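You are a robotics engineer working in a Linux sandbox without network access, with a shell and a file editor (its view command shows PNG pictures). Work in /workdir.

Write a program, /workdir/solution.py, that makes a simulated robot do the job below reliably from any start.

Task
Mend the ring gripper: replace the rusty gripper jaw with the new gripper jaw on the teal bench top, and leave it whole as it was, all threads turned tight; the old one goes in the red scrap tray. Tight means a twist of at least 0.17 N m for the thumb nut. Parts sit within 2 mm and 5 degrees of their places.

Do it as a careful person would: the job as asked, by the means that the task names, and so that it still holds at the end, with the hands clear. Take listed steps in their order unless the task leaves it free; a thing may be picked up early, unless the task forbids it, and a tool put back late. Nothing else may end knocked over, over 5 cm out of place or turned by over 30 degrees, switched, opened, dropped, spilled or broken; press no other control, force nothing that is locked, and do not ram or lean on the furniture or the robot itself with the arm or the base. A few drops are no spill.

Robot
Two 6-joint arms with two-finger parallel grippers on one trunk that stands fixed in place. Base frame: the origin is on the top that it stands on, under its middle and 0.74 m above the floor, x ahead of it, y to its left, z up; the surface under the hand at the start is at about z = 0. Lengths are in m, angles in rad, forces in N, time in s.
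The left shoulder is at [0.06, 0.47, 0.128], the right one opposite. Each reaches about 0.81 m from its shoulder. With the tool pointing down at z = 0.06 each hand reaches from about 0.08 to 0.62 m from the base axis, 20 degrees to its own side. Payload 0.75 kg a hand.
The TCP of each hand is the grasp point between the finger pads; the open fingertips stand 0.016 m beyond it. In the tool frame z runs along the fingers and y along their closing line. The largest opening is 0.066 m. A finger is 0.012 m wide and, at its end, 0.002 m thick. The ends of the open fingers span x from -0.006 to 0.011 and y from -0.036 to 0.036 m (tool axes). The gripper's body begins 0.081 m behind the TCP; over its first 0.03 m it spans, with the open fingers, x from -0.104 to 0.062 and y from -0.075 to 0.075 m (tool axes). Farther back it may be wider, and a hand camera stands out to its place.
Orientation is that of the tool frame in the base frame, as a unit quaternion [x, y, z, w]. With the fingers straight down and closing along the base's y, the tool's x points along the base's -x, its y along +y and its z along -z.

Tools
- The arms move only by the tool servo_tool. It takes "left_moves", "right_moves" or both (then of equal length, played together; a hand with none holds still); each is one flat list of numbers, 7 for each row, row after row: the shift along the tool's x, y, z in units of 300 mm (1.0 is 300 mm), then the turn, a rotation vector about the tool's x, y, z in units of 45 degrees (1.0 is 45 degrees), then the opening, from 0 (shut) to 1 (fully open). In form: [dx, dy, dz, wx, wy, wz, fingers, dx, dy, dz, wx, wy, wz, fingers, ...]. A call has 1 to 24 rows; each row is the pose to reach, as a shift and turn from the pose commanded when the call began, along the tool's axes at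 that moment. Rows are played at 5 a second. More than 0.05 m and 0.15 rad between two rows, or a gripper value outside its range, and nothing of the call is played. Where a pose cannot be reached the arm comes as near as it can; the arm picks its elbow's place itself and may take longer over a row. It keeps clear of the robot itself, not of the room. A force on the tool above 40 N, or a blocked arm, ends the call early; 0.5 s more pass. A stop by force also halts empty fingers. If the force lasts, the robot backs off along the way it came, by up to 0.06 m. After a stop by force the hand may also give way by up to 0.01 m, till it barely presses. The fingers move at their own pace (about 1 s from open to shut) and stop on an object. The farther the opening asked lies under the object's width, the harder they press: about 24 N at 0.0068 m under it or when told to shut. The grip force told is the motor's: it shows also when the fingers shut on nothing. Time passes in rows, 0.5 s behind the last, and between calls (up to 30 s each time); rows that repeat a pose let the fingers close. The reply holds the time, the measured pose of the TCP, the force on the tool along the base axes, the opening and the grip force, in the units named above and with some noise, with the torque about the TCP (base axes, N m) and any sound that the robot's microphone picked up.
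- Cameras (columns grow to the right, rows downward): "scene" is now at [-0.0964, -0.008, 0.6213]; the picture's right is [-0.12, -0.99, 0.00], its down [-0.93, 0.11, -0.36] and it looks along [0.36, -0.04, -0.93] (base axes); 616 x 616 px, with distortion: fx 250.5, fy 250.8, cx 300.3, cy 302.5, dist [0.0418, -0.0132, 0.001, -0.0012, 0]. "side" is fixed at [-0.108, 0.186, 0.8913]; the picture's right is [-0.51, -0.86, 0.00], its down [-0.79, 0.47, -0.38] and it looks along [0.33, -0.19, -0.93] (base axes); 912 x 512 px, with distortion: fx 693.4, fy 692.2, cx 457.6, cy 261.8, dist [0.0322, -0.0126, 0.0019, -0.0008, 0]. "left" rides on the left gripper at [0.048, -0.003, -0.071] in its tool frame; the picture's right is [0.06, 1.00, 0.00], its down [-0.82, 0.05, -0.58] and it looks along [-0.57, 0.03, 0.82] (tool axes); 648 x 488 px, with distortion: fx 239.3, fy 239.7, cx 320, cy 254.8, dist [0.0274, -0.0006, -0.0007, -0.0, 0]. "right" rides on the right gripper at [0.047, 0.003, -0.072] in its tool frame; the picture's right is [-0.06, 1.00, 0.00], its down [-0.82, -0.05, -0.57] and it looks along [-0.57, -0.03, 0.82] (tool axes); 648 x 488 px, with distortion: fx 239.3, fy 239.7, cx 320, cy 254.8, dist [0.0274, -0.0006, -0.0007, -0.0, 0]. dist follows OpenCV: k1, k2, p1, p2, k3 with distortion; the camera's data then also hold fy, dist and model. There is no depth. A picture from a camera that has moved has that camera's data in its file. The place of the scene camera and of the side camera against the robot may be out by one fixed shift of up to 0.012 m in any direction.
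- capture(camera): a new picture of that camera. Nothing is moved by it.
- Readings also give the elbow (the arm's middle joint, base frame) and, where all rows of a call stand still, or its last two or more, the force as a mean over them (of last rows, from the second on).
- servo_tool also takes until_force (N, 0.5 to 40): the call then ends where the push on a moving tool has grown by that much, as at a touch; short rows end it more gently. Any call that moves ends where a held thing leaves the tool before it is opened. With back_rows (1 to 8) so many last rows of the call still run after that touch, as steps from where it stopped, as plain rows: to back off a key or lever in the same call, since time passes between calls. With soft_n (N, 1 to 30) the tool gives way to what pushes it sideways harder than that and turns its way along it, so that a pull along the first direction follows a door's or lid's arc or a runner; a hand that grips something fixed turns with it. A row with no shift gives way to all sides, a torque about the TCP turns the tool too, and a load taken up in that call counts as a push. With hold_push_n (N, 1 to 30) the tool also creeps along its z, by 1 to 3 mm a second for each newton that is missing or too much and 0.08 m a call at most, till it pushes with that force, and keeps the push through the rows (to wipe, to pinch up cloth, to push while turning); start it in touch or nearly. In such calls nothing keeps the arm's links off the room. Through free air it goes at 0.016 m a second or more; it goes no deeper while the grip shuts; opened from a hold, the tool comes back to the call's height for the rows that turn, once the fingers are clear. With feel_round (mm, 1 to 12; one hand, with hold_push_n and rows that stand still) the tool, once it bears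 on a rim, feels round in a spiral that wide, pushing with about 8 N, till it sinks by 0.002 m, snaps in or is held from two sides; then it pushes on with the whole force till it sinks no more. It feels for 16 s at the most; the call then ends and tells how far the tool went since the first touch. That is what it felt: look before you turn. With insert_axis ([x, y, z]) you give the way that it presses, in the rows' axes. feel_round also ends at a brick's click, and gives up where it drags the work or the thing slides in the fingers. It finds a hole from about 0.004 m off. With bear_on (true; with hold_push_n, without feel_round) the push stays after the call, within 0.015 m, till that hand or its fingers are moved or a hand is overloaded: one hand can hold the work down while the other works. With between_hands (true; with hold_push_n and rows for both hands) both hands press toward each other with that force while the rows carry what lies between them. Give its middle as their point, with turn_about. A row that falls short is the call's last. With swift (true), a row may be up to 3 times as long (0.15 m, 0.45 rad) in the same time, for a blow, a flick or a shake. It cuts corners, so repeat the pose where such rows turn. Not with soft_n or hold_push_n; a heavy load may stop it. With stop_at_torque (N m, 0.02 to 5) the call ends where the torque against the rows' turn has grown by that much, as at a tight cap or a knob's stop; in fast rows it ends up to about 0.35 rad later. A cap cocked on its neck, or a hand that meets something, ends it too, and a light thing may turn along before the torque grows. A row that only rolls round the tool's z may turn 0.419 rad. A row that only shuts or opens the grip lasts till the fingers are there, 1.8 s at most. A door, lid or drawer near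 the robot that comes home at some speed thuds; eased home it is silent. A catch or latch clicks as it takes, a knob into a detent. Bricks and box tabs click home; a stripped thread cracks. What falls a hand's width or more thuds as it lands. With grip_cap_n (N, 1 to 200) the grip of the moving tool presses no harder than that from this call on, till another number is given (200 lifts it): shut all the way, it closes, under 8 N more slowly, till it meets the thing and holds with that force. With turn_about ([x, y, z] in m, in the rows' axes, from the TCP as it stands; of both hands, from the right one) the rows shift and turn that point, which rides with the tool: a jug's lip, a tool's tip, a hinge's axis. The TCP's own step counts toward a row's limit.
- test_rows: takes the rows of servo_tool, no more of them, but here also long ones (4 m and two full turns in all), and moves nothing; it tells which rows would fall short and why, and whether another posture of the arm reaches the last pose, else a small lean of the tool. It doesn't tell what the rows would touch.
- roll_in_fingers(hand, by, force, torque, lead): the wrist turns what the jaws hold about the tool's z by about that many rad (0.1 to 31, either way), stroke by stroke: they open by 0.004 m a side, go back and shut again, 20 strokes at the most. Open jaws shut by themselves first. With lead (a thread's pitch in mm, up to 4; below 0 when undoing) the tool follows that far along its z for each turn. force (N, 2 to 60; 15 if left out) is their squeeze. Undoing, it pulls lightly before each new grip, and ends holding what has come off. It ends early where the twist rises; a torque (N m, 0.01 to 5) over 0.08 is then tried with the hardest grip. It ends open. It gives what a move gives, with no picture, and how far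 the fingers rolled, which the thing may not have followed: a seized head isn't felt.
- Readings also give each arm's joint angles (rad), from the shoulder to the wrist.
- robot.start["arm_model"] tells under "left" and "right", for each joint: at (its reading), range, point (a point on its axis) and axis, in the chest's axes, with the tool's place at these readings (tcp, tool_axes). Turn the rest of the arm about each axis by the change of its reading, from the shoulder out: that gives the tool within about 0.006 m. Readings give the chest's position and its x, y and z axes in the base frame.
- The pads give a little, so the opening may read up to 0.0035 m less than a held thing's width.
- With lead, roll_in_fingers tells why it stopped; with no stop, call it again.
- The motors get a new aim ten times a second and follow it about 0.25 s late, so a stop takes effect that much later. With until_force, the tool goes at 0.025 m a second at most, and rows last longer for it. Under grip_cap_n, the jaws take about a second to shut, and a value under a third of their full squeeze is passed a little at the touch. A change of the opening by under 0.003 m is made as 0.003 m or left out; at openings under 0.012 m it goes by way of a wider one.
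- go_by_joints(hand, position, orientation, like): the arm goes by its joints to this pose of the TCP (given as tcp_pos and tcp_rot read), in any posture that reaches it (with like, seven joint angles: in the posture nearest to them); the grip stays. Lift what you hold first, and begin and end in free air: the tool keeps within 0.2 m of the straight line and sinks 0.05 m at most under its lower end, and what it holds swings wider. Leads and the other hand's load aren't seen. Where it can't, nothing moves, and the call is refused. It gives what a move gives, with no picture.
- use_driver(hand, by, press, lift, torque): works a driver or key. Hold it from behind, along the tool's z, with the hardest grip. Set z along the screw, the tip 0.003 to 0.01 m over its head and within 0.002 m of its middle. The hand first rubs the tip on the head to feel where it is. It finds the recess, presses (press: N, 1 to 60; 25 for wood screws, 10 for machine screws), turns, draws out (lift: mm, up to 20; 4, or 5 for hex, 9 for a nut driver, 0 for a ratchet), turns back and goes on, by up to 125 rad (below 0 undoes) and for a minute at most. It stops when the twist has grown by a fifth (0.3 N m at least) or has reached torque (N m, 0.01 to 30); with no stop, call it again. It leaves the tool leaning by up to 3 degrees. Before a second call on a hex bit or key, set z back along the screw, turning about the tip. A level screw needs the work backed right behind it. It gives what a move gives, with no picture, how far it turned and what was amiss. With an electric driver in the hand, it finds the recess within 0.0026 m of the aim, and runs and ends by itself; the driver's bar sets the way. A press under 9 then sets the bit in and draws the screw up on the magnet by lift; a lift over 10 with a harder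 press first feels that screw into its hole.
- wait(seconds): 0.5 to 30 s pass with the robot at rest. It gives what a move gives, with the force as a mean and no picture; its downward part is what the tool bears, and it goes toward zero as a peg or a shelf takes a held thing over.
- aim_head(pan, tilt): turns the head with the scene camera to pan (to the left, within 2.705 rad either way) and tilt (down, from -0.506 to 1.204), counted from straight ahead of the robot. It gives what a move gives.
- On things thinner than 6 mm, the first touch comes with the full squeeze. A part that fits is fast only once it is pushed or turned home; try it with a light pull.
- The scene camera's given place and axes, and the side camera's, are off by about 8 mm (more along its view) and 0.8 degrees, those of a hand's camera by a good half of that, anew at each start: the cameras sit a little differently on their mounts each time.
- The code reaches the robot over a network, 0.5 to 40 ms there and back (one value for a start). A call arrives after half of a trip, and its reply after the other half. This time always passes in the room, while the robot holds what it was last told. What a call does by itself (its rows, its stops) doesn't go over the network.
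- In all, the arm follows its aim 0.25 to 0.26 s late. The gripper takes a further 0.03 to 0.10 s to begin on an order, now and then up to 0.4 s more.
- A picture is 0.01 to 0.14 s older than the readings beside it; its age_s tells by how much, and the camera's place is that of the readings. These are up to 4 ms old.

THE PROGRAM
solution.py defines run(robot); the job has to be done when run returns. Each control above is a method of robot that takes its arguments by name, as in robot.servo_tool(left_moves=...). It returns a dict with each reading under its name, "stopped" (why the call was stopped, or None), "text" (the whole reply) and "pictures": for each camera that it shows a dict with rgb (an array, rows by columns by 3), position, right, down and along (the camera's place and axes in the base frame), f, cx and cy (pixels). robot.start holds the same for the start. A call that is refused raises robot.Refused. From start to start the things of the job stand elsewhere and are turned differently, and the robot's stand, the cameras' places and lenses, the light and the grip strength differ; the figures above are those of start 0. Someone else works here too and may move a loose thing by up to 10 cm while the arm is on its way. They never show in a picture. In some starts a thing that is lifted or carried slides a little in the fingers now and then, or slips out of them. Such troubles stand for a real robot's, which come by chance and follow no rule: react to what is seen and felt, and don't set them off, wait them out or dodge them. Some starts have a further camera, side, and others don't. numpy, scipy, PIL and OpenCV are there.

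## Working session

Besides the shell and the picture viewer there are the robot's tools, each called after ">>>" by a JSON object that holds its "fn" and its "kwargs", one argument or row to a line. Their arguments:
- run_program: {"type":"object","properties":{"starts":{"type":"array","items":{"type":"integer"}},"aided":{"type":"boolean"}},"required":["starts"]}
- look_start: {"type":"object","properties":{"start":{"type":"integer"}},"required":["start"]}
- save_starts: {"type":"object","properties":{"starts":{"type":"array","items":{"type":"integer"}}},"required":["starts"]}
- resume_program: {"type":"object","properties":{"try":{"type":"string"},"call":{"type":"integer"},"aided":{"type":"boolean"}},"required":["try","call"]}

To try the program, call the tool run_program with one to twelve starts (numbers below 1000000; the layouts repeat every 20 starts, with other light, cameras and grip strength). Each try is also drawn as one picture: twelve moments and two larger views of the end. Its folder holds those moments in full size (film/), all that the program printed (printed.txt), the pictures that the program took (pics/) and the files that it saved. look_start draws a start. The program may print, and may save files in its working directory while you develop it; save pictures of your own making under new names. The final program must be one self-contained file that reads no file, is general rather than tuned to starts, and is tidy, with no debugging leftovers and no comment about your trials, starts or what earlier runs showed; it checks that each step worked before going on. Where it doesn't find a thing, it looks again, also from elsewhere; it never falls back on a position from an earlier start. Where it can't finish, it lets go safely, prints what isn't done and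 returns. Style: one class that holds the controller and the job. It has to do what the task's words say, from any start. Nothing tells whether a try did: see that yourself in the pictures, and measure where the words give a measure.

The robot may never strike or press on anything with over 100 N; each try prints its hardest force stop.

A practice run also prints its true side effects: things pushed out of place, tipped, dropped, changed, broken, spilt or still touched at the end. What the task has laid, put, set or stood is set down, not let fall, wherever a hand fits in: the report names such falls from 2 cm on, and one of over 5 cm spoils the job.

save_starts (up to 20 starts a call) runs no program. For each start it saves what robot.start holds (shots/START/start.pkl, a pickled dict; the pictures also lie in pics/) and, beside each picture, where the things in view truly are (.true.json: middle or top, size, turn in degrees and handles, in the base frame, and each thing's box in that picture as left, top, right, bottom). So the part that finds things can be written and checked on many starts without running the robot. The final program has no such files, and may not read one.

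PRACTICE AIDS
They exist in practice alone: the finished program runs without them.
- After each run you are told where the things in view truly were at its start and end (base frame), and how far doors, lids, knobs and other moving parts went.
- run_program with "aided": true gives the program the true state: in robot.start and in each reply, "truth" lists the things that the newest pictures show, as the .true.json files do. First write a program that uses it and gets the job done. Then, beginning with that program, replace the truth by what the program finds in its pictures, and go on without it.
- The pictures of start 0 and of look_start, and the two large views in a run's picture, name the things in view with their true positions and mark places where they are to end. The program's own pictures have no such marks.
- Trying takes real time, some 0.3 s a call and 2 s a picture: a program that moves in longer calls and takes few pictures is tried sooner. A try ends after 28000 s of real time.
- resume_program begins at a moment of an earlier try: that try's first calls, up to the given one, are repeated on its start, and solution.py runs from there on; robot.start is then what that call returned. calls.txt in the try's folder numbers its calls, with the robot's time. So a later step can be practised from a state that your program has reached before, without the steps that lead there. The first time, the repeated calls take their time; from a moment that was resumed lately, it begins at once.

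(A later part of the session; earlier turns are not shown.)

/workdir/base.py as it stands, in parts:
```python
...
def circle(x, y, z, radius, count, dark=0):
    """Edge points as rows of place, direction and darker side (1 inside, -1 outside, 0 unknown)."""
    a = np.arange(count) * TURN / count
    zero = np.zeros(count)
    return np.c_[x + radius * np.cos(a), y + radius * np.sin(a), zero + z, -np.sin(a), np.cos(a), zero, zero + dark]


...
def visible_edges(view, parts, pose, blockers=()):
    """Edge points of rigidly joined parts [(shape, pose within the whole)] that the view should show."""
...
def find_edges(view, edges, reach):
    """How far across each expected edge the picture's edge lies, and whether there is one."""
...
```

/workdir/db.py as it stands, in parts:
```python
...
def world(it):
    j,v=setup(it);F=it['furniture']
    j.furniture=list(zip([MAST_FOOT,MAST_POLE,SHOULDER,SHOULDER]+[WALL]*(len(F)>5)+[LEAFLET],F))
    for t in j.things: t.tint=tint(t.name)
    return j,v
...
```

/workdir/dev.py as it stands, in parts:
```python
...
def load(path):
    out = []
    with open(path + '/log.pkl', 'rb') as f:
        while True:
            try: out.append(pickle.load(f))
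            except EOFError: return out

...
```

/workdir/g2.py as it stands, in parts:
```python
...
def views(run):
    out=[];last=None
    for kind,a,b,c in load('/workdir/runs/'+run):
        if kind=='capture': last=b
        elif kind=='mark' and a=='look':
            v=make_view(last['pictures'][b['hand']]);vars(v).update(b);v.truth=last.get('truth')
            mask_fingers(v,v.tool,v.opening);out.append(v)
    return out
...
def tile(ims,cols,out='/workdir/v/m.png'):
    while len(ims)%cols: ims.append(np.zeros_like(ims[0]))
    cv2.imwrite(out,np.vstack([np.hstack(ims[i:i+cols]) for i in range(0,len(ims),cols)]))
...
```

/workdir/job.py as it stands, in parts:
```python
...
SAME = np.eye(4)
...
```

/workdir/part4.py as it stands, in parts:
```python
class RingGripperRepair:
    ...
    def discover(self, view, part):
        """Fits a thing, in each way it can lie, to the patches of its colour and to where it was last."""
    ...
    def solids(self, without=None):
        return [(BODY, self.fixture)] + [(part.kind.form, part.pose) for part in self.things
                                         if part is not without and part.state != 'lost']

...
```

```bash
cd /workdir; sed -n 175,200p part2.py; cat devjob.py; cat db.py; cat tr.sh; cat ed.py
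```

```text
# The kinds of things. area: how large its colour looks (cm2); floors: the heights at which it may come to lie;
# tilts: at which it can be laid down; space: the free radius it needs on the bench; catches: the heights over
# its seat at which it sticks unless it is lined up within its tolerance.
TRAY = Record(form=TRAY_SHAPE, area=(30, 400), rests=rests(TRAY_SHAPE, [(0, 0, 0)], 8), holes=False, floors=[0])
RING = flange_kind(flange_shape(4, 20, 26, 22.45), 22, 50.6, 66, (19, 11.8))
COVER = flange_kind(flange_shape(5, 24, 22, 18.35), 23, 43, 60, (16.8,))
NUT = Record(form=NUT_SHAPE, area=(0.5, 20), holes=False, floors=np.array([0, 8, 73]) * MM,
             rests=rests(NUT_SHAPE, [(0, 0, 0), (0, 180, 0)]) + rests(NUT_SHAPE, [(0, 85, 0)], 12),
             tilts=np.radians([0, 88, 180]), space=45 * MM, grips=grips(0, 29, 1, range(0, 360, 30), 20.8, 32),
             pinches=pinches((0, 0, 27), range(0, 360, 30), (45, -45, 90, -90, 135, -135, 180), 20.8)
             + pinches((0, 0, 17), range(0, 360, 30), (0,), 33.5, 90) + pinches((0, 0, 17), range(0, 360, 30), (0,), 33.5, -90),
             catches=(8.8 * MM,), tolerance=tolerances(0.7, 1.2, 1.2, 20))
JAW = Record(form=JAW_SHAPE, area=(0.6, 20), holes=False, floors=np.array([0, 8, 43, 50, 60]) * MM,
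             rests=rests(JAW_SHAPE, [(0, 0, 0), (90, 0, 0), (-90, 0, 0), (0, 90, 0), (0, -90, 0), (0, 133, 0)], 12),
             tilts=np.radians([0, 90]), space=50 * MM, grips=grips(-2.5, 24, 4, (180, 0), 13.2, 28),
             pinches=pinches((-2.5, 0, 10), (0, 180), (45, -45, 90, -90, 135, -135), 13.2)
             + pinches((0, 0, 10), (90, 270), (1, 45, -45, 90, -90), 32.4),
             catches=(7.6 * MM,), tolerance=tolerances(0.45, 1.2, 1, 0.7))


# ---- Pictures -------------------------------------------------------------------------------
def make_view(picture):
    pose = np.eye(4)
    pose[:3] = np.c_[picture['right'], picture['down'], picture['along'], picture['position']]
"""dev wrapper: trace, checkpoints, truth"""
import job, pickle, time, functools, traceback
from job import *
from dev import Log
np.set_printoptions(suppress=True,precision=1,linewidth=220)
KINDS=dict(TRAY=TRAY,RING=RING,COVER=COVER,NUT=NUT,JAW=JAW)
def g6(a,b):
    g=gap(a,b); return np.r_[g[:3]*1e3,np.degrees(g[3:])]
def fmt(a):
    if hasattr(a,'name'): return a.name
    if hasattr(a,'hand'): return a.hand
    if isinstance(a,np.ndarray) and a.shape==(4,4): return str(a[:3,3]*1e3)
    if isinstance(a,(float,np.floating)): return f'{a:.4g}'
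    if isinstance(a,(bool,np.bool_,int,str)) or a is None: return str(a)
    if isinstance(a,np.ndarray) and a.shape==(3,): return str(a*1e3)
    return '.'
TRACED='check_seat sits prepare take_off find_rust scrap fit check_whole finish unscrew screw_on start_thread tighten wrist_span reach_nut comes_off bring fetch put_aside set_down leave insert line_up survey find visit discover follow calibrate travel land stand_up'.split()
class Dev(RingGripperRepair):
    skip_until=None; stop_at=None; depth=0
    def say(self,*a):
        self.tr.write(f'{self.robot.n:4d} {self.last["time_s"]:6.1f} '+' '*self.depth+' '.join(str(x) for x in a)+'\n');self.tr.flush()
    def read(self,reply):
        self.last=reply
        for l in reply['text'].split('\n'):
            if l.startswith(('heard','stopped in')) or 'out of reach' in l or 'fall short' in l:
                if 'torque grew' not in l: self.say('!!',l[:170])
        return super().read(reply)
    def rel(self,pose): return g6(self.fixture,pose)
    def truth_of(self,part):
        T=self.truth or []
        names={'NUT':['thumb nut'],'RING':['guard ring'],'COVER':['jaw cover'],'TRAY':['scrap tray'],'JAW':['rusty gripper jaw'] if part.tint=='rust' else ['gripper jaw']}
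        k=[k for k,v in KINDS.items() if v is part.kind][0]
        T=[t for t in T if t['name'] in names[k]]
        if not T or part.pose is None or self.centre is None: return ''
        mid=centre_of(part.kind.form,part.pose)-self.fixture[:3,3]
        t=min(T,key=lambda t:norm(np.array(t['centre'])-self.centre-mid))
        return f"true-est {(np.array(t['centre'])-self.centre-mid)*1e3} yaw {t['yaw']} tilt {t['tilt']}/{np.degrees(tilt_of(part.pose)):.0f}"
    def look(self):
        t0=self.tool();self.fits_seen=[]
        v=super().look()
        self.truth=self.robot.last.get('truth')
        a=self.arm;s=f'look#{self.npic} loc={v.located}'
        if self.fits_seen: f=self.fits_seen[-1];s+=f' {f.share:.2f}/{f.count}'
        s+=f' corr {g6(t0,self.tool())}'
        if a.load:
            p=a.load;s+=f'\n{"":14}{" "*self.depth}load {self.load_fit} held {p.held[:3,3]*1e3} tilt {np.degrees(p.held[:2,2])}'
            if p.seat is not None and norm(gap(self.fixture@p.seat,p.pose)[:2])<.02: s+=f' to seat {g6(self.fixture@p.seat,p.pose)}'
            s+=' '+self.truth_of(p)
        self.say(s)
        self.robot.mark('look',dict(n=self.npic,pose=v.pose,tool=self.tool(),opening=a.opening,hand=a.hand,fixture=self.fixture,things=[(t.name,t.state,t.pose,t.seat) for t in self.things],furniture=[p for f,p in self.furniture]))
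        self.npic+=1
        return v
    def watch_load(self,view):
        super().watch_load(view);f=max(self.fits_seen,key=merit);self.load_fit=f'{f.share:.2f}/{f.count}x{len(self.fits_seen)}';self.fits_seen=[]
    def accept(self,fit,part):
        before=part.pose;ok=super().accept(fit,part)
        self.say('accept',part.name,ok,f'{fit.share:.2f}/{fit.count}',g6(before,fit.pose) if before is not None and fit.pose is not None else '','at',self.rel(fit.pose) if fit.pose is not None else '',self.truth_of(part) if ok else '')
        return ok
    def grip(self,part,hold):
        if part.state not in('threaded','home'): self.say('grip rank',hold.rank,'lean',round(np.degrees(np.arccos(-self.tool()[2,2]))),self.arm.hand,self.arm.angles.round(2))
        super().grip(part,hold)
    def roll(self,angle,**o):
        r=super().roll(angle,**o)
        if self.arm.grip==0:
            nut=min(self.nuts,key=lambda n:norm((self.fixture@n.seat)[:2,3]-self.tool()[:2,3]))
            self.say(f'roll {angle:.2f} tq',r[self.arm.hand+'_wrist_torque'][2],'w',self.arm.opening,'stop' if r['stopped'] else '','tool',(self.tool()[:3,3]-(self.fixture@nut.seat)[:3,3])*1e3)
        return r
    def dip(self,angles,depth):
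        super().dip(angles,depth);a=self.arm
        self.say(f'dip {depth*1e3:.1f} moved',g6(true_tool(a,angles),self.tool())[:3],'F',np.array(self.last[a.hand+'_contact_force']),'sag',(a.sag*1e3).round(),'fr',round(a.friction[1]*1e3))
    def attempt(self,name,step,**k):
        if self.skip_until:
            if name!=self.skip_until: return True
            self.skip_until=None
        if name==self.stop_at: raise SystemExit
        self.save(name);self.say('==',name);t=time.time();n=self.robot.n
        ok=super().attempt(name,step,**k);self.say(f'== {ok} {self.robot.n-n} calls {time.time()-t:.0f} s');return ok
    hazard=None; fuse=None
    def play(self,aims,pace=30*MM,**o):
        a=self.arm
        if not(self.hazard and a.load and a.grip==0): return super().play(aims,pace,**o)
        if self.fuse is None: self.fuse=self.rng.exponential(self.hazard)
        t=self.last['time_s'];marks=[forward(a,x)[0] for x in [a.aim]+list(aims)]
        need=.5+.2*sum(1+int(max(norm(gap(p,q)[:3])/pace,norm(gap(p,q)[3:])/.135)) for p,q in zip(marks,marks[1:]))
        if need<self.fuse:
            r=super().play(aims,pace,**o);self.fuse-=self.last['time_s']-t;return r
        k=self.fuse/need*len(aims);i=int(k);self.fuse=None;pts=[a.aim]+list(aims)
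        super().play(list(aims[:i])+[pts[i]+(pts[i+1]-pts[i])*(k-i)],pace)
        self.drop()
    def drop(self):
        a=self.arm;p=a.load;self.say('INJECT',p.name,'at',self.rel(p.pose));a.load=None
        self.set_fingers(a.opening+4*MM);self.robot.wait(seconds=.5);self.set_fingers(0);p.state,p.fallen='lost',True
        raise Trouble(f'the {p.name} slipped out of the fingers (injected)')
    def save(self,name):
        st={k:v for k,v in vars(self).items() if k not in('robot','tr','last','skip_until','stop_at','fits_seen','hazard','fuse','rng')}
        kinds=[[k for k,v in KINDS.items() if v is t.kind][0] for t in self.things]
        pickle.dump((self.robot.n,st,kinds),open(f'ck_{self.robot.n}.pkl','wb'))
        open('cks.txt','a').write(f'{self.robot.n} {name}\n')
def traced(name):
    fn=getattr(RingGripperRepair,name)
    def call(self,*a,**k):
        self.say('>',name,*[fmt(x) for x in a]);self.depth+=1
        try:
            r=fn(self,*a,**k)
            if r is not None and name in('sits','tighten','wrist_span','reach_nut','comes_off','land'): self.say('<',np.degrees(r) if name=='wrist_span' else fmt(r),f'{self.fits_seen[-1].share:.2f}/{self.fits_seen[-1].count}' if name=='sits' else '')
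            return r
        except Exception as e:
            if not getattr(e,'said',0):
                self.say('TROUBLE',repr(e));e.said=1
                if not isinstance(e,(Trouble,SystemExit)): traceback.print_exc()
            raise
        finally: self.depth-=1
    return call
for n in TRACED:
    if hasattr(RingGripperRepair,n): setattr(Dev,n,traced(n))
class Rob(Log):
    def __getattr__(s,name):
        f=Log.__getattr__(s,name)
        def call(**kw):
            s.last=f(**kw);return s.last
        return call
_fit=job.fit_pose
def make(robot,resume=None,stop_at=None,cls=Dev,hazard=None,seed=0):
    j=cls.__new__(cls);j.tr=open('trace.txt','w');j.robot=R=Rob(robot);R.last=robot.start;j.last=robot.start;j.fits_seen=[];j.stop_at=stop_at
    def fit(*a,**k):
        f=_fit(*a,**k);j.fits_seen.append(f);return f
    job.fit_pose=fit
    j.hazard=hazard;j.rng=np.random.default_rng(seed+int(abs(robot.start['left_tcp_pos'][0])*1e4))
    if resume:
        run,call=resume
        R.n,st,kinds=pickle.load(open(f'/workdir/runs/{run}/ck_{call}.pkl','rb'));vars(j).update(st);j.depth=0
        for t,k in zip(j.things,kinds):
            t.kind=KINDS[k]
            for a,b in dict(hold=None,fallen=False,misses=0,seen=True,gripped=None).items(): vars(t).setdefault(a,b)
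        j.skip_until=[l.split(' ',1)[1].strip() for l in open(f'/workdir/runs/{run}/cks.txt') if l.startswith(f'{call} ')][-1]
    else:
        j.npic=0;j.truth=None;j.centre=None
        for t in robot.start.get('truth') or []:
            if t['name']=='guard ring': j.centre=np.r_[t['centre'][:2],0]
        j.__init__(R)
    return j
def go(robot,**k):
    j=make(robot,**k)
    try: j.run()
    except SystemExit: j.save(j.stop_at)
    except Exception: traceback.print_exc()
"""discover benchmark: db.py mk runs... | db.py kind stride [v]"""
from hb import *
from dev import load
import glob,multiprocessing as mp,os
def tint(n): return 'brass' if 'nut' in n else 'orange' if 'ring' in n else 'red' if 'tray' in n else 'rust' if 'rusty' in n else 'steel'
def world(it):
    j,v=setup(it);F=it['furniture']
    j.furniture=list(zip([MAST_FOOT,MAST_POLE,SHOULDER,SHOULDER]+[WALL]*(len(F)>5)+[LEAFLET],F))
    for t in j.things: t.tint=tint(t.name)
    return j,v
if sys.argv[1]=='mk':
    os.makedirs('/tmp/db',exist_ok=True)
    for d in sorted(sum([glob.glob(f'runs/{r}_*') for r in sys.argv[2:]],[])):
        L=load(d);centre=[np.r_[t['centre'][:2],0] for t in L[0][2]['truth'] if t['name']=='guard ring'][0];prev=None
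        for kind,a,b,c in L:
            if kind=='capture': last=b
            elif kind=='mark' and a=='look':
                lost=any(t[1]=='lost' and t[2] is not None or t[1]=='lost' and 'new' in t[0] and b['things'][4][1]!='home' and b['tool'][2,3]>.11 and norm(b['tool'][:2,3]-b['fixture'][:2,3])>.06 for t in b['things'])
                if not any(t[1]=='held' for t in b['things']) and b['tool'][2,3]>.11 and (lost or b['n']%9==0):
                    pickle.dump(dict(b,picture=last['pictures'][b['hand']],truth=last.get('truth'),centre=centre,run=d[5:]),open(f'/tmp/db/{d[5:]}_{b["n"]:03d}_{"L" if lost else "n"}.pkl','wb'))
    raise SystemExit
def one(f):
    it=pickle.load(open(f,'rb'));j,v=world(it);out=[]
    sel=[t for t in j.things if sys.argv[1] in t.name and t.name not in('jaw',) and t.state in('loose','lost') and (t.name!='jaw cover' or sys.argv[1]=='cover')]
    sel=[t for t in sel if t.state=='lost'] or sel[:1]
    for part in sel:
        old=part.pose,part.state;part.state='lost'
        if not part.kind.holes and old[1]!='lost': part.pose=None
        seen=[];acc=j.accept
        def accept(*a): seen.append([x for x in a if hasattr(x,'share')][0]);return acc(*a)
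        j.accept=accept;t=time.time();ok=j.discover(v,part);j.accept=acc
        e=err(it,part) if ok else None
        vis=old[1]=='loose' and in_sight(v,centre_of(part.kind.form,old[0])[None])[0] and norm(old[0][:3,3]-v.pose[:3,3])<.26
        good=ok and e is not None and norm(e[:3])<8 and abs(e[3])<20
        col=tinted(v,part.tint)[covered(v,[(part.kind.form,part.pose)])&~v.blind].mean() if ok else 0
        out.append((os.path.basename(f)[:-4],part.name,'right' if good else 'WRONG' if ok else 'MISS' if vis else 'none',e,seen[-1].share if seen else 0,seen[-1].count if seen else 0,col,time.time()-t,part.pose))
        part.pose,part.state=old
    return out
if __name__=='__main__':
    F=sorted(glob.glob('/tmp/db/*'));k=int(sys.argv[2]);F=[f for i,f in enumerate(F) if f.endswith('L.pkl') and k<50 or i%k==0]
    R=sum(mp.Pool(2).map(one,F,1),[])
    from collections import Counter
    print(Counter(r[2] for r in R),'mean s',round(np.mean([r[7] for r in R]),1),'colour of right',np.percentile([r[6] for r in R if r[2]=='right'],[0,5,25,50]).round(2).tolist(),'share',np.percentile([r[4] for r in R if r[2]=='right'],[0,5,25,50]).round(2).tolist())
    for r in R:
        if r[2] in('WRONG','MISS') and len(sys.argv)>3: print(r[0],r[1],r[2],r[3],f'{r[4]:.2f}/{r[5]} col {r[6]:.2f}')
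#!/bin/sh
# tr.sh run from to [lines] [skip]
awk "/$2/,/$3/" runs/$1/trace.txt | grep -v " dip \|> land\|< True\|> follow\|> line_up\|> discover\|> set_down" | sed 's/  */ /g; s/\[ /[/g; s/ \]/]/g; s/-0\. /0 /g' | cut -c1-200 | tail -n +${5:-1} | head -${4:-60}
def edit(f,pairs):
    p=open(f).read()
    for a,b in pairs:
        if isinstance(a,tuple):
            i=p.index(a[0]);j=p.index(a[1],i);p=p[:i]+b+p[j:]
        else:
            assert a in p,a
            p=p.replace(a,b)
    open(f,'w').write(p)
```

```bash
cd /workdir && ls /tmp/db | wc -l; cat hb.py | head -40; cat g2.py; cat ov.py; (time python db.py "new jaw" 3 v) 2>&1 | tail -40
```

```text
160
"""held-part benchmark: hb.py kind [-v]"""
import job,sys,pickle,time
from job import *
np.set_printoptions(suppress=True,precision=1,linewidth=200)
def kind_of(n): return COVER if 'cover' in n else RING if 'ring' in n else NUT if 'nut' in n else TRAY if 'tray' in n else JAW
def setup(it):
    j=RingGripperRepair.__new__(RingGripperRepair);j.fixture=it['fixture']
    j.things=[thing(n,kind_of(n),'',s) for n,st,p,s in it['things']]
    for t,(n,st,p,s) in zip(j.things,it['things']): t.state,t.pose=st,p
    j.tool=lambda:it['tool']
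    v=make_view(it['picture']);v.pose=it['pose'];mask_fingers(v,it['tool'],it['opening'])
    return j,v
def err(it,part):
    names={NUT.form.edges.shape:['thumb nut']}
    n=part.name;names=['thumb nut'] if 'nut' in n else ['rusty gripper jaw'] if 'rusty' in n else ['gripper jaw'] if 'jaw' in n and 'cover' not in n else [n]
    T=[t for t in it['truth'] if t['name'] in names]
    if not T: return None
    mid=centre_of(part.kind.form,part.pose)-it['fixture'][:3,3]
    t=min(T,key=lambda t:norm(np.array(t['centre'])-it['centre']-mid))
    return np.r_[(np.array(t['centre'])-it['centre']-mid)*1e3,t['tilt']-np.degrees(tilt_of(part.pose))]
def seq(a):
    name,items=a;out=[];held=None
    for it in items:
        j,v=setup(it);part=[t for t in j.things if t.state=='held'][0]
        if norm(part.pose[:2,3]-j.fixture[:2,3])>.15: far=True
        else: far=False
        if held is None:
            held=inv(it['tool'])@part.pose
            if tilt_of(part.pose)<8*DEG:
                c=frame(centre_of(part.kind.form,SAME));up=tipped(part.pose@c,0)@inv(c)
                held=inv(it['tool'])@fit_pose(v,[(part.kind.form,SAME)],up,spread(2*MM,.1*DEG),j.solids(part)).pose
                held=held@c@frame(np.r_[np.random.default_rng(it['n']).normal(0,.3*MM,3)],np.random.default_rng(it['n']+1).normal(0,.4*DEG,3))@inv(c)
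            gripped=held
        part.gripped=gripped
        part.held=held;part.pose=it['tool']@held;j.arm=Record(load=part,opening=it['opening']);part.hold=part.kind.grips[0]
        fits=[];f0=job.fit_pose
        j.watch_load(v);held=part.held;gripped=part.gripped
        e=err(it,part)
        if e is None: continue
        f=fit_pose(v,[(part.kind.form,SAME)],part.pose,spread(.1*MM,.1*DEG),j.solids(part),(2,))
"""dev: views of a devjob run (with marks), overlays, bundle fit"""
from job import *
from dev import load
np.set_printoptions(suppress=True,precision=2,linewidth=200)
def views(run):
    out=[];last=None
    for kind,a,b,c in load('/workdir/runs/'+run):
        if kind=='capture': last=b
        elif kind=='mark' and a=='look':
            v=make_view(last['pictures'][b['hand']]);vars(v).update(b);v.truth=last.get('truth')
            mask_fingers(v,v.tool,v.opening);out.append(v)
    return out
def crop(v,pose,centre,half=100,s=4):
    c=pixels(v,placed(pose,np.array([centre])*MM))[0]
    x0,y0=int(c[0]-half),int(c[1]-half)
    M=np.array([[s,0,-(x0-.5)*s-.5],[0,s,-(y0-.5)*s-.5]],float)
    return cv2.warpAffine(np.ascontiguousarray(v.rgb[...,::-1]),M,(2*half*s,2*half*s),flags=cv2.INTER_CUBIC),M
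def tile(ims,cols,out='/workdir/v/m.png'):
    while len(ims)%cols: ims.append(np.zeros_like(ims[0]))
    cv2.imwrite(out,np.vstack([np.hstack(ims[i:i+cols]) for i in range(0,len(ims),cols)]))
def show(v,parts,pose,centre,half=100,s=4,blockers=()):
    im,M=crop(v,pose,centre,half,s)
    e=visible_edges(v,parts,pose,blockers)
    if len(e.points):
        off,found=find_edges(v,e,2)
        for u,ok in zip(e.spots@M[:,:2].T+M[:,2],found&(abs(off)<.8)): cv2.circle(im,tuple(u.round().astype(int)),2,(0,255,0) if ok else (255,0,255),-1)
    return im
def bundle(build,P,V,poses,iters=(4,3,2,1.5,1.5),free=None,blockers=None):
    keys=free or list(P)
    for reach in iters:
        A=[];B=[];form=build(P)
        ders=[]
        for k in keys:
            Q=dict(P);Q[k]+=.001;ders.append(build(Q))
        for i,(v,pose) in enumerate(zip(V,poses)):
            eye=placed(inv(pose),v.pose[:3,3]);E=outline(form,eye)
            pts=placed(pose,E[:,:3]);sp=pixels(v,pts);ok=in_sight(v,sp)&~hidden(E[:,:3],eye,form)
            for f,w in (blockers[i] if blockers else ()):
                ok&=~hidden(placed(inv(w),pts),placed(inv(w),v.pose[:3,3]),f)
            if not ok.any() or any(len(outline(d,eye))!=len(E) for d in ders): continue
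            al=pixels(v,pts+1e-4*E[:,3:6]@pose[:3,:3].T)-sp;ac=al[:,::-1]*(-1,1)/norm(al,axis=1,keepdims=True)
            e=Record(points=pts[ok],spots=sp[ok],across=ac[ok],dark=E[ok,6]);off,found=find_edges(v,e,reach)
            J=np.stack([((pixels(v,placed(pose,outline(d,eye)[:,:3]))-sp)*ac).sum(1)[ok]/.001 for d in ders],1)
            A.append(J[found]);B.append(off[found])
        A=np.vstack(A);B=np.concatenate(B);x=np.zeros(len(keys))
        for _ in range(5):
            w=1/(1+((B-A@x)/(reach/4))**2);H=A.T@(A*w[:,None])+np.eye(len(keys))*.3;x=np.linalg.solve(H,A.T@(w*B))
        for k,d in zip(keys,x): P[k]+=d
    sd=np.sqrt(np.diag(inv(H)))*.5
    print(' '.join(f'{k}={P[k]:.2f}({s:.2f})' for k,s in zip(keys,sd)),'inl',(abs(B-A@x)<.7).mean().round(2),len(B))
    return P
"""ov.py run thing half scale cols n..."""
from g2 import *
import sys
run,name,half,s,cols=sys.argv[1:6];V=views(run);ims=[]
K={'jaw':JAW,'nut':NUT,'rin':RING,'cov':COVER}
for n in sys.argv[6:]:
    v=V[int(n)];t=[t for t in v.things if t[0]==name][0];k=[K[x] for x in K if x in name][-1]
    n=int(n);tp=t[2]
    if t[1]!='held' and n+1<len(V): tp=[t for t in V[n+1].things if t[0]==name][0][2] if [t for t in V[n+1].things if t[0]==name][0][1]!='held' else tp
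    im=show(v,[(k.form,SAME)],tp,centre_of(k.form,SAME)*1e3,int(half),int(s));cv2.putText(im,str(n),(5,25),0,.9,(0,255,255),2);ims.append(im)
tile(ims,int(cols))
Counter({'right': 60, 'none': 20, 'WRONG': 16, 'MISS': 1}) mean s 1.1 colour of right [0.07, 0.14, 0.31, 0.47] share [0.66, 0.69, 0.78, 0.83]
024_start11_039_L new jaw WRONG [ 25.5 -46.7   5.4 -86.2] 0.73/33 col 0.05
024_start15_030_L new jaw WRONG [26.3  4.3  0.  -0.1] 0.86/63 col 0.45
024_start19_039_L new jaw WRONG [  0.8  41.5 -13.2 -84.3] 0.63/54 col 0.83
024_start1_072_n new jaw MISS None 0.00/0 col 0.00
024_start2_035_L new jaw WRONG [-125.6   73.7   15.5 -131.5] 0.72/38 col 1.00
024_start4_034_L new jaw WRONG [-101.6   91.5   15.9 -132.1] 0.77/56 col 1.00
024_start5_000_n new jaw WRONG [  2.4 -13.9  -2.1  -0.5] 0.89/110 col 0.70
024_start5_036_L new jaw WRONG [-215.7  164.7   48.3  -90.5] 0.74/50 col 1.00
024_start5_039_L new jaw WRONG [-194.7  167.2   50.3  -93.2] 0.61/34 col 1.00
024_start5_045_L new jaw WRONG [-118.1  156.    59.   -90.3] 0.59/56 col 0.99
024_start9_035_L new jaw WRONG [-126.8  156.6   58.1 -132.9] 0.94/31 col 1.00
024_start9_038_L new jaw WRONG [-126.5  157.    57.9 -133. ] 0.85/29 col 1.00
025_start18_033_L new jaw WRONG [-213.3  144.2   43.1  -84.9] 0.68/54 col 1.00
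025_start20_040_L new jaw WRONG [-169.2  263.5   58.6 -132.9] 0.78/64 col 1.00
025_start26_033_L new jaw WRONG [-150.6  235.8   57.6 -132.1] 0.81/54 col 1.00
025_start26_039_L new jaw WRONG [ 21.4  -1.7  17.2 -90.3] 0.72/33 col 0.52
025_start34_035_L new jaw WRONG [-384.7  178.4   64.  -138.4] 0.82/40 col 1.00

real	0m55.315s
user	1m47.822s
sys	0m0.709s
```

```bash
cd /workdir && cat > dbv.py <<'EOF'
"""dbv.py kind file... : show discover's result"""
import sys
kind=sys.argv[1];files=sys.argv[2:];sys.argv=['x',kind,'1']
from db import *
from g2 import show,tile
ims=[]
for f in files:
    it=pickle.load(open(f'/tmp/db/{f}.pkl','rb'));j,v=world(it)
    sel=[t for t in j.things if kind in t.name and t.name!='jaw' and t.state in('loose','lost')]
    part=([t for t in sel if t.state=='lost'] or sel)[0]
    if not part.kind.holes and part.state!='lost': part.pose=None
    part.state='lost';ok=j.discover(v,part)
    im=np.ascontiguousarray(v.rgb[...,::-1]).copy()
    if ok:
        e=visible_edges(v,[(part.kind.form,SAME)],part.pose,j.solids(part));off,found=find_edges(v,e,2)
        for u,g in zip(e.spots,found&(abs(off)<.8)): cv2.circle(im,tuple(u.round().astype(int)),1,(0,255,0) if g else (255,0,255),-1)
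    cv2.putText(im,f,(5,20),0,.6,(0,255,255),2);ims.append(im)
tile(ims,3)
EOF
python dbv.py "new jaw" 024_start11_039_L 024_start15_030_L 024_start19_039_L 024_start2_035_L 024_start5_036_L 024_start9_035_L 025_start20_040_L 025_start26_039_L 024_start5_000_n
```

```text
(no output)
```

View /workdir/v/m.png

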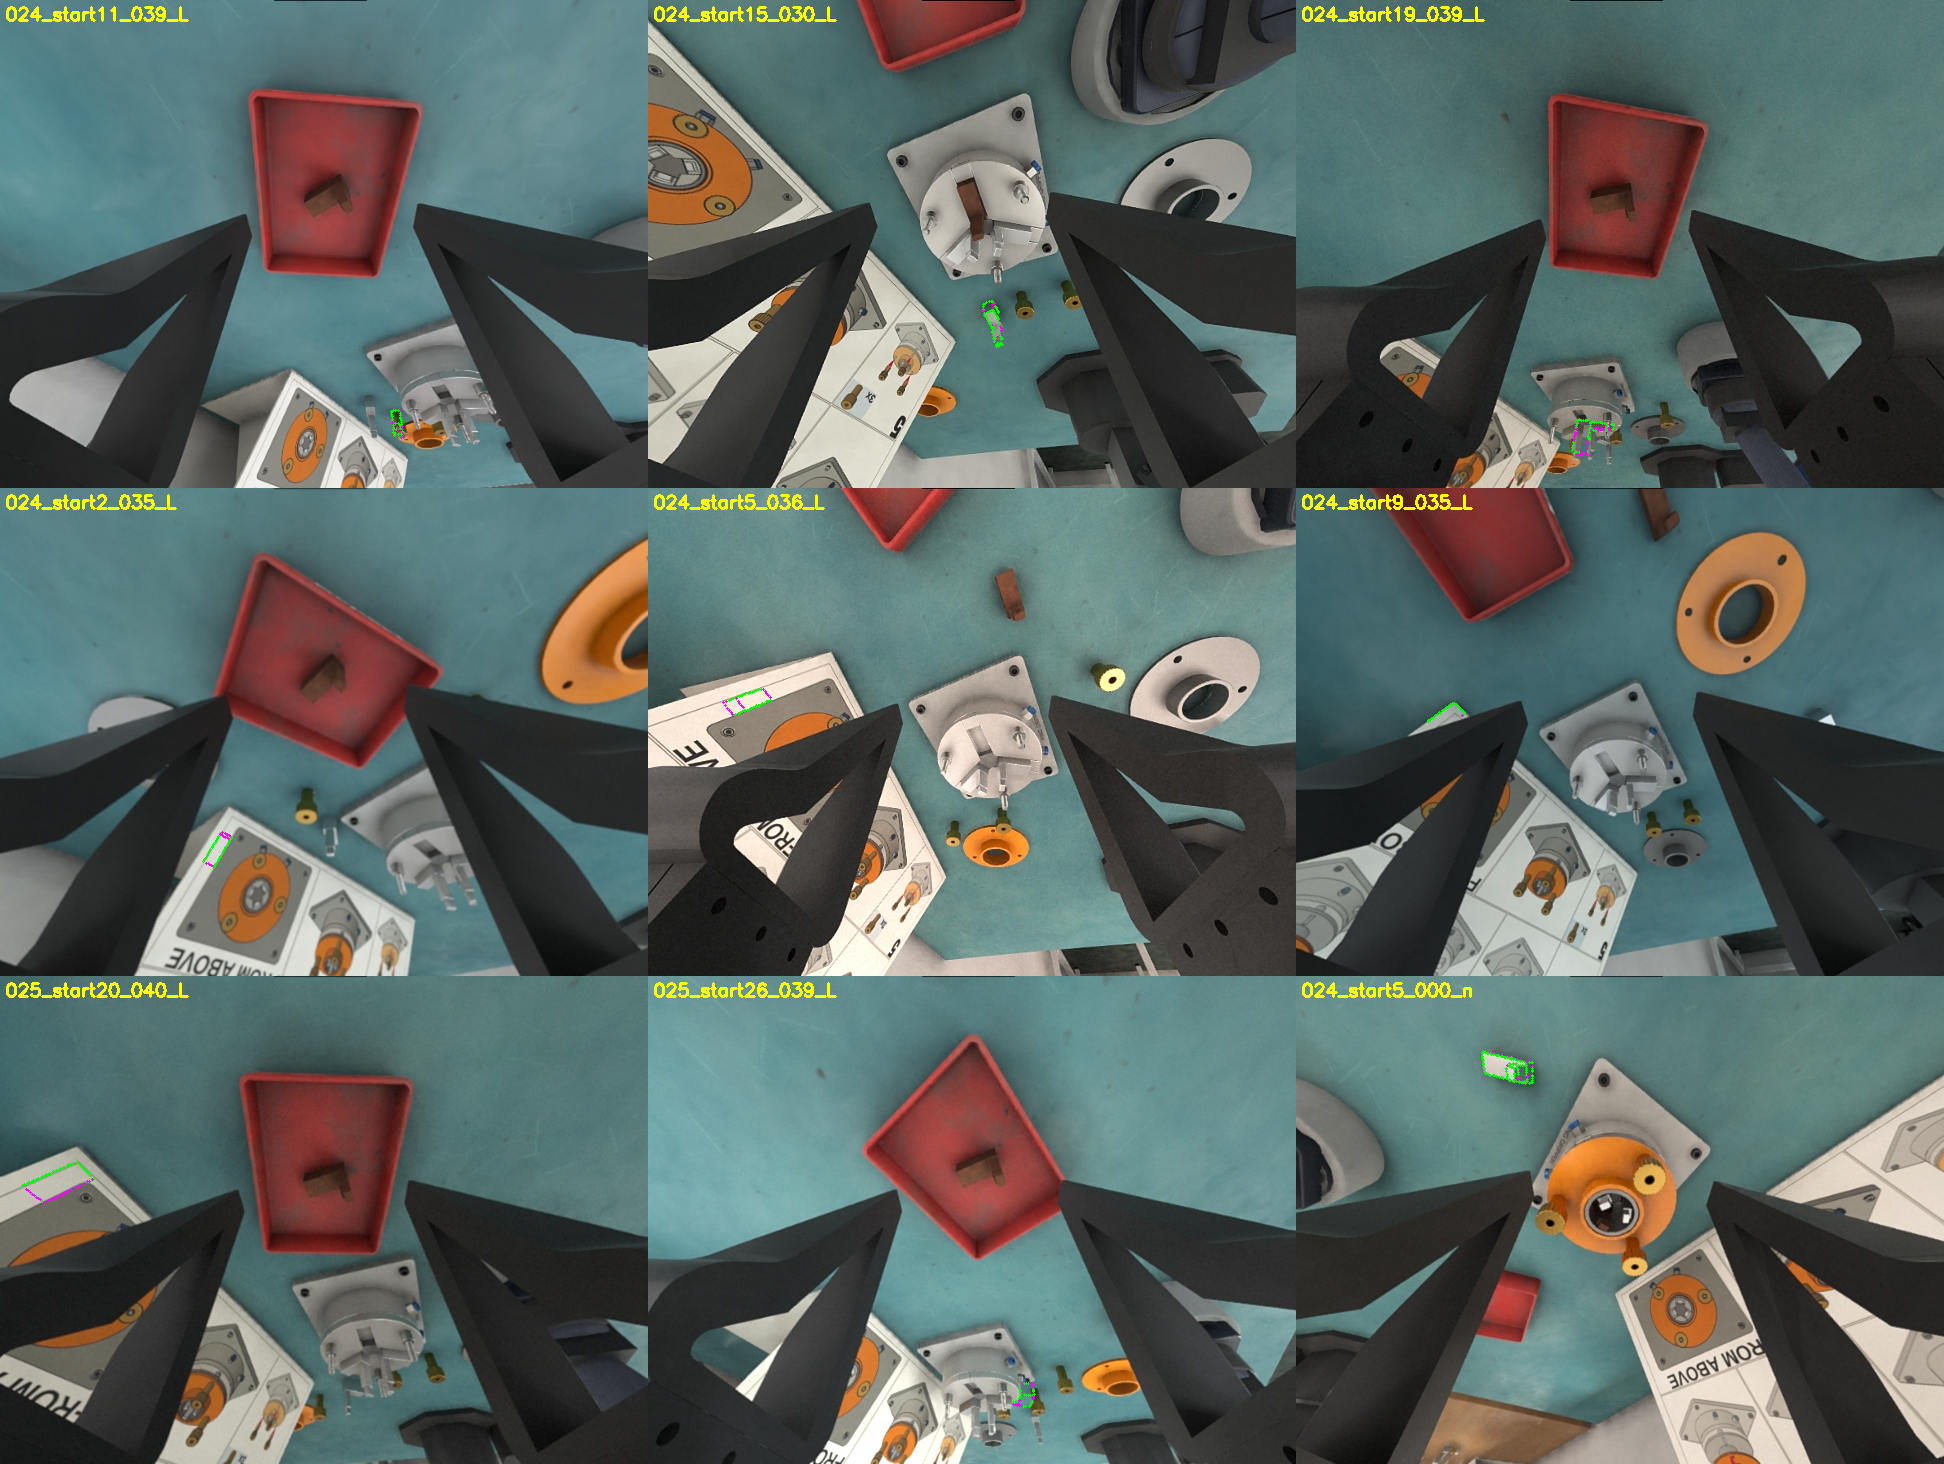

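```bash
cd /workdir && cat runs/025_start27/printed.txt | cut -c1-160; for s in 8 10 21 20; do echo "-- $s"; cat runs/025_start$s/printed.txt | cut -c1-160; done; grep -n "TROUBLE\|accept thumb nut 3\|accept thumb nut 2" runs/025_start27/trace.txt | tail -40 | sed 's/  */ /g' | cut -c1-190
```

```text
Trying to screw on the thumb nut 2: the thumb nut 2 slipped out of the fingers
Trying to screw on the thumb nut 2: no hand gets at the thumb nut 2
Trying to screw on the thumb nut 2: no hand gets at the thumb nut 2
Trying to screw on the thumb nut 2: something is in the way
Trying to screw on the thumb nut 2: the thumb nut 2 is not where it was
Trying to screw on the thumb nut 2: no hand gets at the thumb nut 2
Trying to screw on the thumb nut 2: the thumb nut 2 lies out of the reach of the fingers
Trying to screw on the thumb nut 2: no hand gets at the thumb nut 2
Trying to screw on the thumb nut 2: something is in the way
Trying to screw on the thumb nut 2: something is in the way
Not done: screw on the thumb nut 2; screw on the thumb nut 3; check the ring gripper
-- 8
Trying to take off the thumb nut 2: the thumb nut 2 slipped out of the fingers
Trying to take off the thumb nut 3: the thumb nut 3 slipped out of the fingers
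Trying to take off the thumb nut 3: the thumb nut 3 is still on its thread
The ring gripper is mended.
-- 10
Trying to take off the thumb nut 3: the thumb nut 3 does not come off
Trying to screw on the thumb nut 3: the thumb nut 3 slipped out of the fingers
Trying to screw on the thumb nut 3: the thumb nut 3 lies out of the reach of the fingers
The ring gripper is mended.
-- 21
Trying to put the rusty jaw in the tray: the rusty jaw lies out of the reach of the fingers
The ring gripper is mended.
-- 20
Trying to screw on the thumb nut 1: the thumb nut 1 lies out of the reach of the fingers
Trying to screw on the thumb nut 1: something is in the way
Trying to screw on the thumb nut 1: the thumb nut 1 is not where it was
Trying to screw on the thumb nut 3: the thumb nut 3 is not where it was
Trying to screw on the thumb nut 3: the thumb nut 3 is not where it was
Trying to screw on the thumb nut 3: the thumb nut 3 is not where it was
Trying to screw on the thumb nut 3: something is in the way
Trying to screw on the thumb nut 3: something is in the way
The ring gripper is mended.
111: 183 257.7 accept thumb nut 2 True 0.96/75 [-0.4 -0.5 -0.3 0.2 -0.1 0. ] at [-110.9 89.1 -0.5 -0. -0.1 -44.6] true-est [ 1. -0.1 0.5] yaw 14.0 tilt 0/0
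161: 271 378.3 accept thumb nut 3 True 0.93/69 [-0.8 -0.3 1.2 0.1 -0.5 -0. ] at [-51.5 130.4 0.2 0.3 -0.1 -45. ] true-est [ 0.6 -0.4 -0.2] yaw 22.0 tilt 0/0
505: 635 785.7 accept thumb nut 2 True 0.95/72 [ 0.1 0.3 -0.1 0.3 -0. 0. ] at [-110.8 89.4 -0.6 0.3 -0. -44.6] true-est [ 0.9 -0.3 0.6] yaw 14.0 tilt 0/0
508: 641 790.7 accept thumb nut 2 True 0.86/64 [-0.5 -0.1 0.8 -0.1 -0.1 -0. ] at [-111.3 89.4 0.1 0.3 -0.2 -44.6] true-est [ 1.4 -0.3 -0.1] yaw 14.0 tilt 0/0
518: 645 796.8 TROUBLE Trouble('the thumb nut 2 slipped out of the fingers')
527: 651 806.7 accept thumb nut 2 False 0.55/35 [ 100.5 -100.8 -24.7 -69.1 91.5 123.3] at [ -9.6 -14.7 81.8 -85.3 49.9 93.6] 
532: 653 809.9 accept thumb nut 2 False 0.47/31 [ 69.1 -108.3 -16.7 10.4 93.3 59.5] at [-41. -22.2 89.9 -24.7 85. 24.7] 
537: 656 814.5 accept thumb nut 2 True 0.65/32 [ 116.1 -102.8 -24.5 -58.1 93.7 116.8] at [ 6. -16.7 82.1 -78.1 55.9 85.9] true-est [-0.6 45.7 2.3] yaw 72.0 tilt 0/84
538: 656 814.5 TROUBLE Trouble('no hand gets at the thumb nut 2')
547: 658 819.5 accept thumb nut 2 True 0.69/44 [ -15.9 30.9 0.4 1.4 -2.3 -157.7] at [ -9.9 14.1 82.4 35.1 77.1 -40.1] true-est [-1.2 43.6 1.4] yaw 72.0 tilt 0/83
548: 658 819.5 TROUBLE Trouble('no hand gets at the thumb nut 2')
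557: 660 821.9 accept thumb nut 2 True 0.61/39 [ 16.2 2.7 1. -0.9 -1.2 -70.4] at [ 6.3 16.9 83.5 82.8 47.2 -94.9] true-est [ 2. 42.8 0.1] yaw 72.0 tilt 0/82
561: 663 829.6 accept thumb nut 2 True 0.58/42 [ 5.6 -4. 8.7 6.9 -6.3 -11.4] at [ 11.9 12.9 92.2 99.3 43. -96.1] true-est [-0.7 45. -5.9] yaw 72.0 tilt 0/91
568: 673 839.5 TROUBLE Trouble('something is in the way')
575: 676 844.6 accept thumb nut 2 False 0.52/36 [ 11.2 -2.3 -11. -11.7 10.8 -1.6] at [ 23.1 10.6 81.2 84. 35.3 -108. ] 
577: 676 844.6 accept thumb nut 2 False 1.00/12 [-23. 90.4 -75.6 -3.5 5.3 8.3] at [-11.1 103.3 16.6 87.7 48. -95.9] 
578: 676 844.6 TROUBLE Trouble('the thumb nut 2 is not where it was')
587: 679 851.9 accept thumb nut 2 False 0.57/33 [-26.1 -7.4 -11.5 -6.6 0.7 116.3] at [-14.2 5.5 80.7 10.9 85.2 -11.7] 
592: 681 854.4 accept thumb nut 2 True 0.61/30 [-25.2 3. -11.7 -4.3 3.2 58.3] at [-13.3 15.9 80.5 54. 73.5 -57.8] true-est [ 8.2 45.3 4.4] yaw 72.0 tilt 0/86
593: 681 854.4 TROUBLE Trouble('no hand gets at the thumb nut 2')
602: 683 856.7 accept thumb nut 2 True 0.67/39 [ 17.4 0.9 1.9 -4.3 0.5 -46.7] at [ 4.1 16.8 82.3 82.9 48.5 -95.3] true-est [ 4.2 42.9 1.3] yaw 72.0 tilt 0/82
606: 686 863.9 accept thumb nut 2 True 0.61/46 [ 7.3 -5.2 6.4 10.7 -8. -9.9] at [ 11.4 11.6 88.7 102.3 47.8 -92.9] true-est [-0.6 46.5 -1.2] yaw 72.0 tilt 0/95
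607: 686 863.9 TROUBLE Trouble('the thumb nut 2 lies out of the reach of the fingers')
611: 686 863.9 TROUBLE Trouble('no hand gets at the thumb nut 2')
620: 689 870.8 accept thumb nut 2 False 1.00/12 [-44.8 -31.5 -80. -3. 9.7 -59.7] at [ -33.4 -19.9 8.7 -117.5 9.4 126.9] 
625: 691 873.2 accept thumb nut 2 True 0.70/43 [-223.4 35.5 -78.5 -12. 3.2 53.6] at [-212. 47.1 10.3 54.4 70.1 -61.1] true-est [-1.2 -1.7 -2.2] yaw 27.0 tilt 79/83
629: 695 880.5 accept thumb nut 2 True 0.70/50 [-2.1 -3.9 -5.9 -6.5 -1.1 4.6] at [-214.1 43.3 4.4 46.7 66.6 -60.1] true-est [-0.3 1.4 1.8] yaw 27.0 tilt 79/77
643: 703 887.9 TROUBLE Trouble('something is in the way')
650: 708 897.1 accept thumb nut 2 True 0.74/52 [ 0.2 1. -0.4 -2.5 -1.4 -2. ] at [-213.9 44.2 4. 46.7 63.3 -62.3] true-est [0.2 0.4 1.4] yaw 27.0 tilt 79/74
664: 716 904.0 TROUBLE Trouble('something is in the way')
```

```bash
cd /workdir && sed -n 620,670p runs/025_start27/trace.txt | sed 's/  */ /g; s/\[ /[/g' | cut -c1-190; python - <<'EOF'
from g2 import *
V=views('025_start27')
print(len(V))
ims=[]
for v in V[-6:]:
    im=np.ascontiguousarray(v.rgb[...,::-1]).copy();cv2.putText(im,str(v.n),(5,20),0,.7,(0,255,255),2);ims.append(im)
tile(ims,3)
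EOF
ls runs/025_start27 | head -30
```

```text
 689 870.8 accept thumb nut 2 False 1.00/12 [-44.8 -31.5 -80. -3. 9.7 -59.7] at [-33.4 -19.9 8.7 -117.5 9.4 126.9] 
 689 870.8 > visit [200.1 32.9 15. ]
 689 870.8 > travel [194. 51.9 133.5]
 691 873.2 look#100 loc=True 0.85/425 corr [0.4 -0.3 -0.1 0. -0. 0.2]
 691 873.2 > discover . thumb nut 2
 691 873.2 accept thumb nut 2 True 0.70/43 [-223.4 35.5 -78.5 -12. 3.2 53.6] at [-212. 47.1 10.3 54.4 70.1 -61.1] true-est [-1.2 -1.7 -2.2] yaw 27.0 tilt 79/83
 692 875.6 > travel [43.6 62.8 73.7]
 695 880.5 look#101 loc=False 0.00/0 corr [0. 0. 0. 0. 0. 0.]
 695 880.5 > follow . thumb nut 2
 695 880.5 accept thumb nut 2 True 0.70/50 [-2.1 -3.9 -5.9 -6.5 -1.1 4.6] at [-214.1 43.3 4.4 46.7 66.6 -60.1] true-est [-0.3 1.4 1.8] yaw 27.0 tilt 79/77
 697 883.6 !! left hand out of reach, approached as far as the arm can: row 5 (row 5: the arm would meet the robot's body; short by 0.008 m and 0.017 rad)
 697 883.6 > land 0.002
 698 884.3 !! left hand out of reach, approached as far as the arm can: row 1 (row 1: the arm would meet the robot's body; short by 0.012 m and 0.035 rad)
 698 884.3 dip 2.8 moved [-0.1 0.2 -0.2] F [0.7 0.9 5. ] sag [-0. 1. 4. 13. -3. -5.] fr 23
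 699 885.0 !! left hand out of reach, approached as far as the arm can: row 1 (row 1: the arm would meet the robot's body; short by 0.015 m and 0.035 rad)
 699 885.0 dip 4.6 moved [-0.1 0.3 -0.4] F [2.1 0.6 3.3] sag [-0. 1. 4. 13. -3. -5.] fr 23
 700 885.7 !! left hand out of reach, approached as far as the arm can: row 1 (row 1: the arm would meet the robot's body; short by 0.016 m and 0.035 rad)
 700 885.7 dip 6.4 moved [-0.1 0.4 -0.4] F [1. 1.1 3.3] sag [-0. 1. 4. 13. -3. -5.] fr 23
 701 886.4 !! left hand out of reach, approached as far as the arm can: row 1 (row 1: the arm would meet the robot's body; short by 0.018 m and 0.035 rad)
 701 886.4 dip 8.2 moved [-0.2 0.5 -0.5] F [1.7 -0.1 3.6] sag [-0. 1. 4. 13. -3. -5.] fr 23
 702 887.1 !! left hand out of reach, approached as far as the arm can: row 1 (row 1: the arm would meet the robot's body; short by 0.02 m and 0.052 rad)
 702 887.1 dip 10.0 moved [-0.2 0.6 -0.7] F [1. 0.1 5.1] sag [-0. 1. 4. 13. -3. -5.] fr 23
 702 887.1 < True 
 703 887.9 TROUBLE Trouble('something is in the way')
 703 887.9 > screw_on thumb nut 2
 703 887.9 > bring thumb nut 2 .
 703 887.9 > fetch thumb nut 2 .
 703 887.9 > travel [45.2 61.6 70. ]
 708 897.1 look#102 loc=True 0.78/147 corr [-0.8 0.6 -0.1 -0.1 -0.1 -0.1]
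 708 897.1 > follow . thumb nut 2
 708 897.1 accept thumb nut 2 True 0.74/52 [0.2 1. -0.4 -2.5 -1.4 -2. ] at [-213.9 44.2 4. 46.7 63.3 -62.3] true-est [0.2 0.4 1.4] yaw 27.0 tilt 79/74
 710 899.6 !! left hand out of reach, approached as far as the arm can: row 4 (row 4: the arm would meet the robot's body; short by 0.009 m and 0.017 rad)
 710 899.6 > land 0.002
 711 900.3 !! left hand out of reach, approached as far as the arm can: row 1 (row 1: the arm would meet the robot's body; short by 0.01 m and 0.017 rad)
 711 900.3 dip 2.9 moved [0. 0.1 -0.2] F [0.8 -0.7 4. ] sag [-3. -6. -5. -1. -6. -1.] fr 29
 712 901.0 !! left hand out of reach, approached as far as the arm can: row 1 (row 1: the arm would meet the robot's body; short by 0.012 m and 0.017 rad)
 712 901.0 dip 4.7 moved [0. 0.2 -0.3] F [-0.6 -1. 4.7] sag [-3. -6. -5. -1. -6. -1.] fr 29
 713 901.7 !! left hand out of reach, approached as far as the arm can: row 1 (row 1: the arm would meet the robot's body; short by 0.014 m and 0.035 rad)
 713 901.7 dip 6.5 moved [0. 0.3 -0.5] F [-0.5 -1. 4.4] sag [-3. -6. -5. -1. -6. -1.] fr 29
 714 902.4 !! left hand out of reach, approached as far as the arm can: row 1 (row 1: the arm would meet the robot's body; short by 0.015 m and 0.035 rad)
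 714 902.4 dip 8.4 moved [0. 0.6 -0.6] F [-0.2 -0.3 4.2] sag [-3. -6. -5. -1. -6. -1.] fr 29
 715 903.1 !! left hand out of reach, approached as far as the arm can: row 1 (row 1: the arm would meet the robot's body; short by 0.018 m and 0.035 rad)
 715 903.1 dip 10.2 moved [0. 0.7 -0.8] F [1. 0.7 3.6] sag [-3. -6. -5. -1. -6. -1.] fr 29
 715 903.1 < True 
 716 904.0 TROUBLE Trouble('something is in the way')
 716 904.0 == False 85 calls 92 s
 716 904.0 == get the hands clear
 716 904.0 > finish
 716 904.0 > travel [240. 451.3 290. ]
 718 909.5 == True 2 calls 2 s
103
calls.txt
ck_0.pkl
ck_11.pkl
ck_183.pkl
ck_271.pkl
ck_300.pkl
ck_329.pkl
ck_332.pkl
ck_376.pkl
ck_431.pkl
ck_471.pkl
ck_518.pkl
ck_631.pkl
ck_716.pkl
ck_92.pkl
cks.txt
film
film.png
log.pkl
pics
printed.txt
solution.py
trace.txt
```

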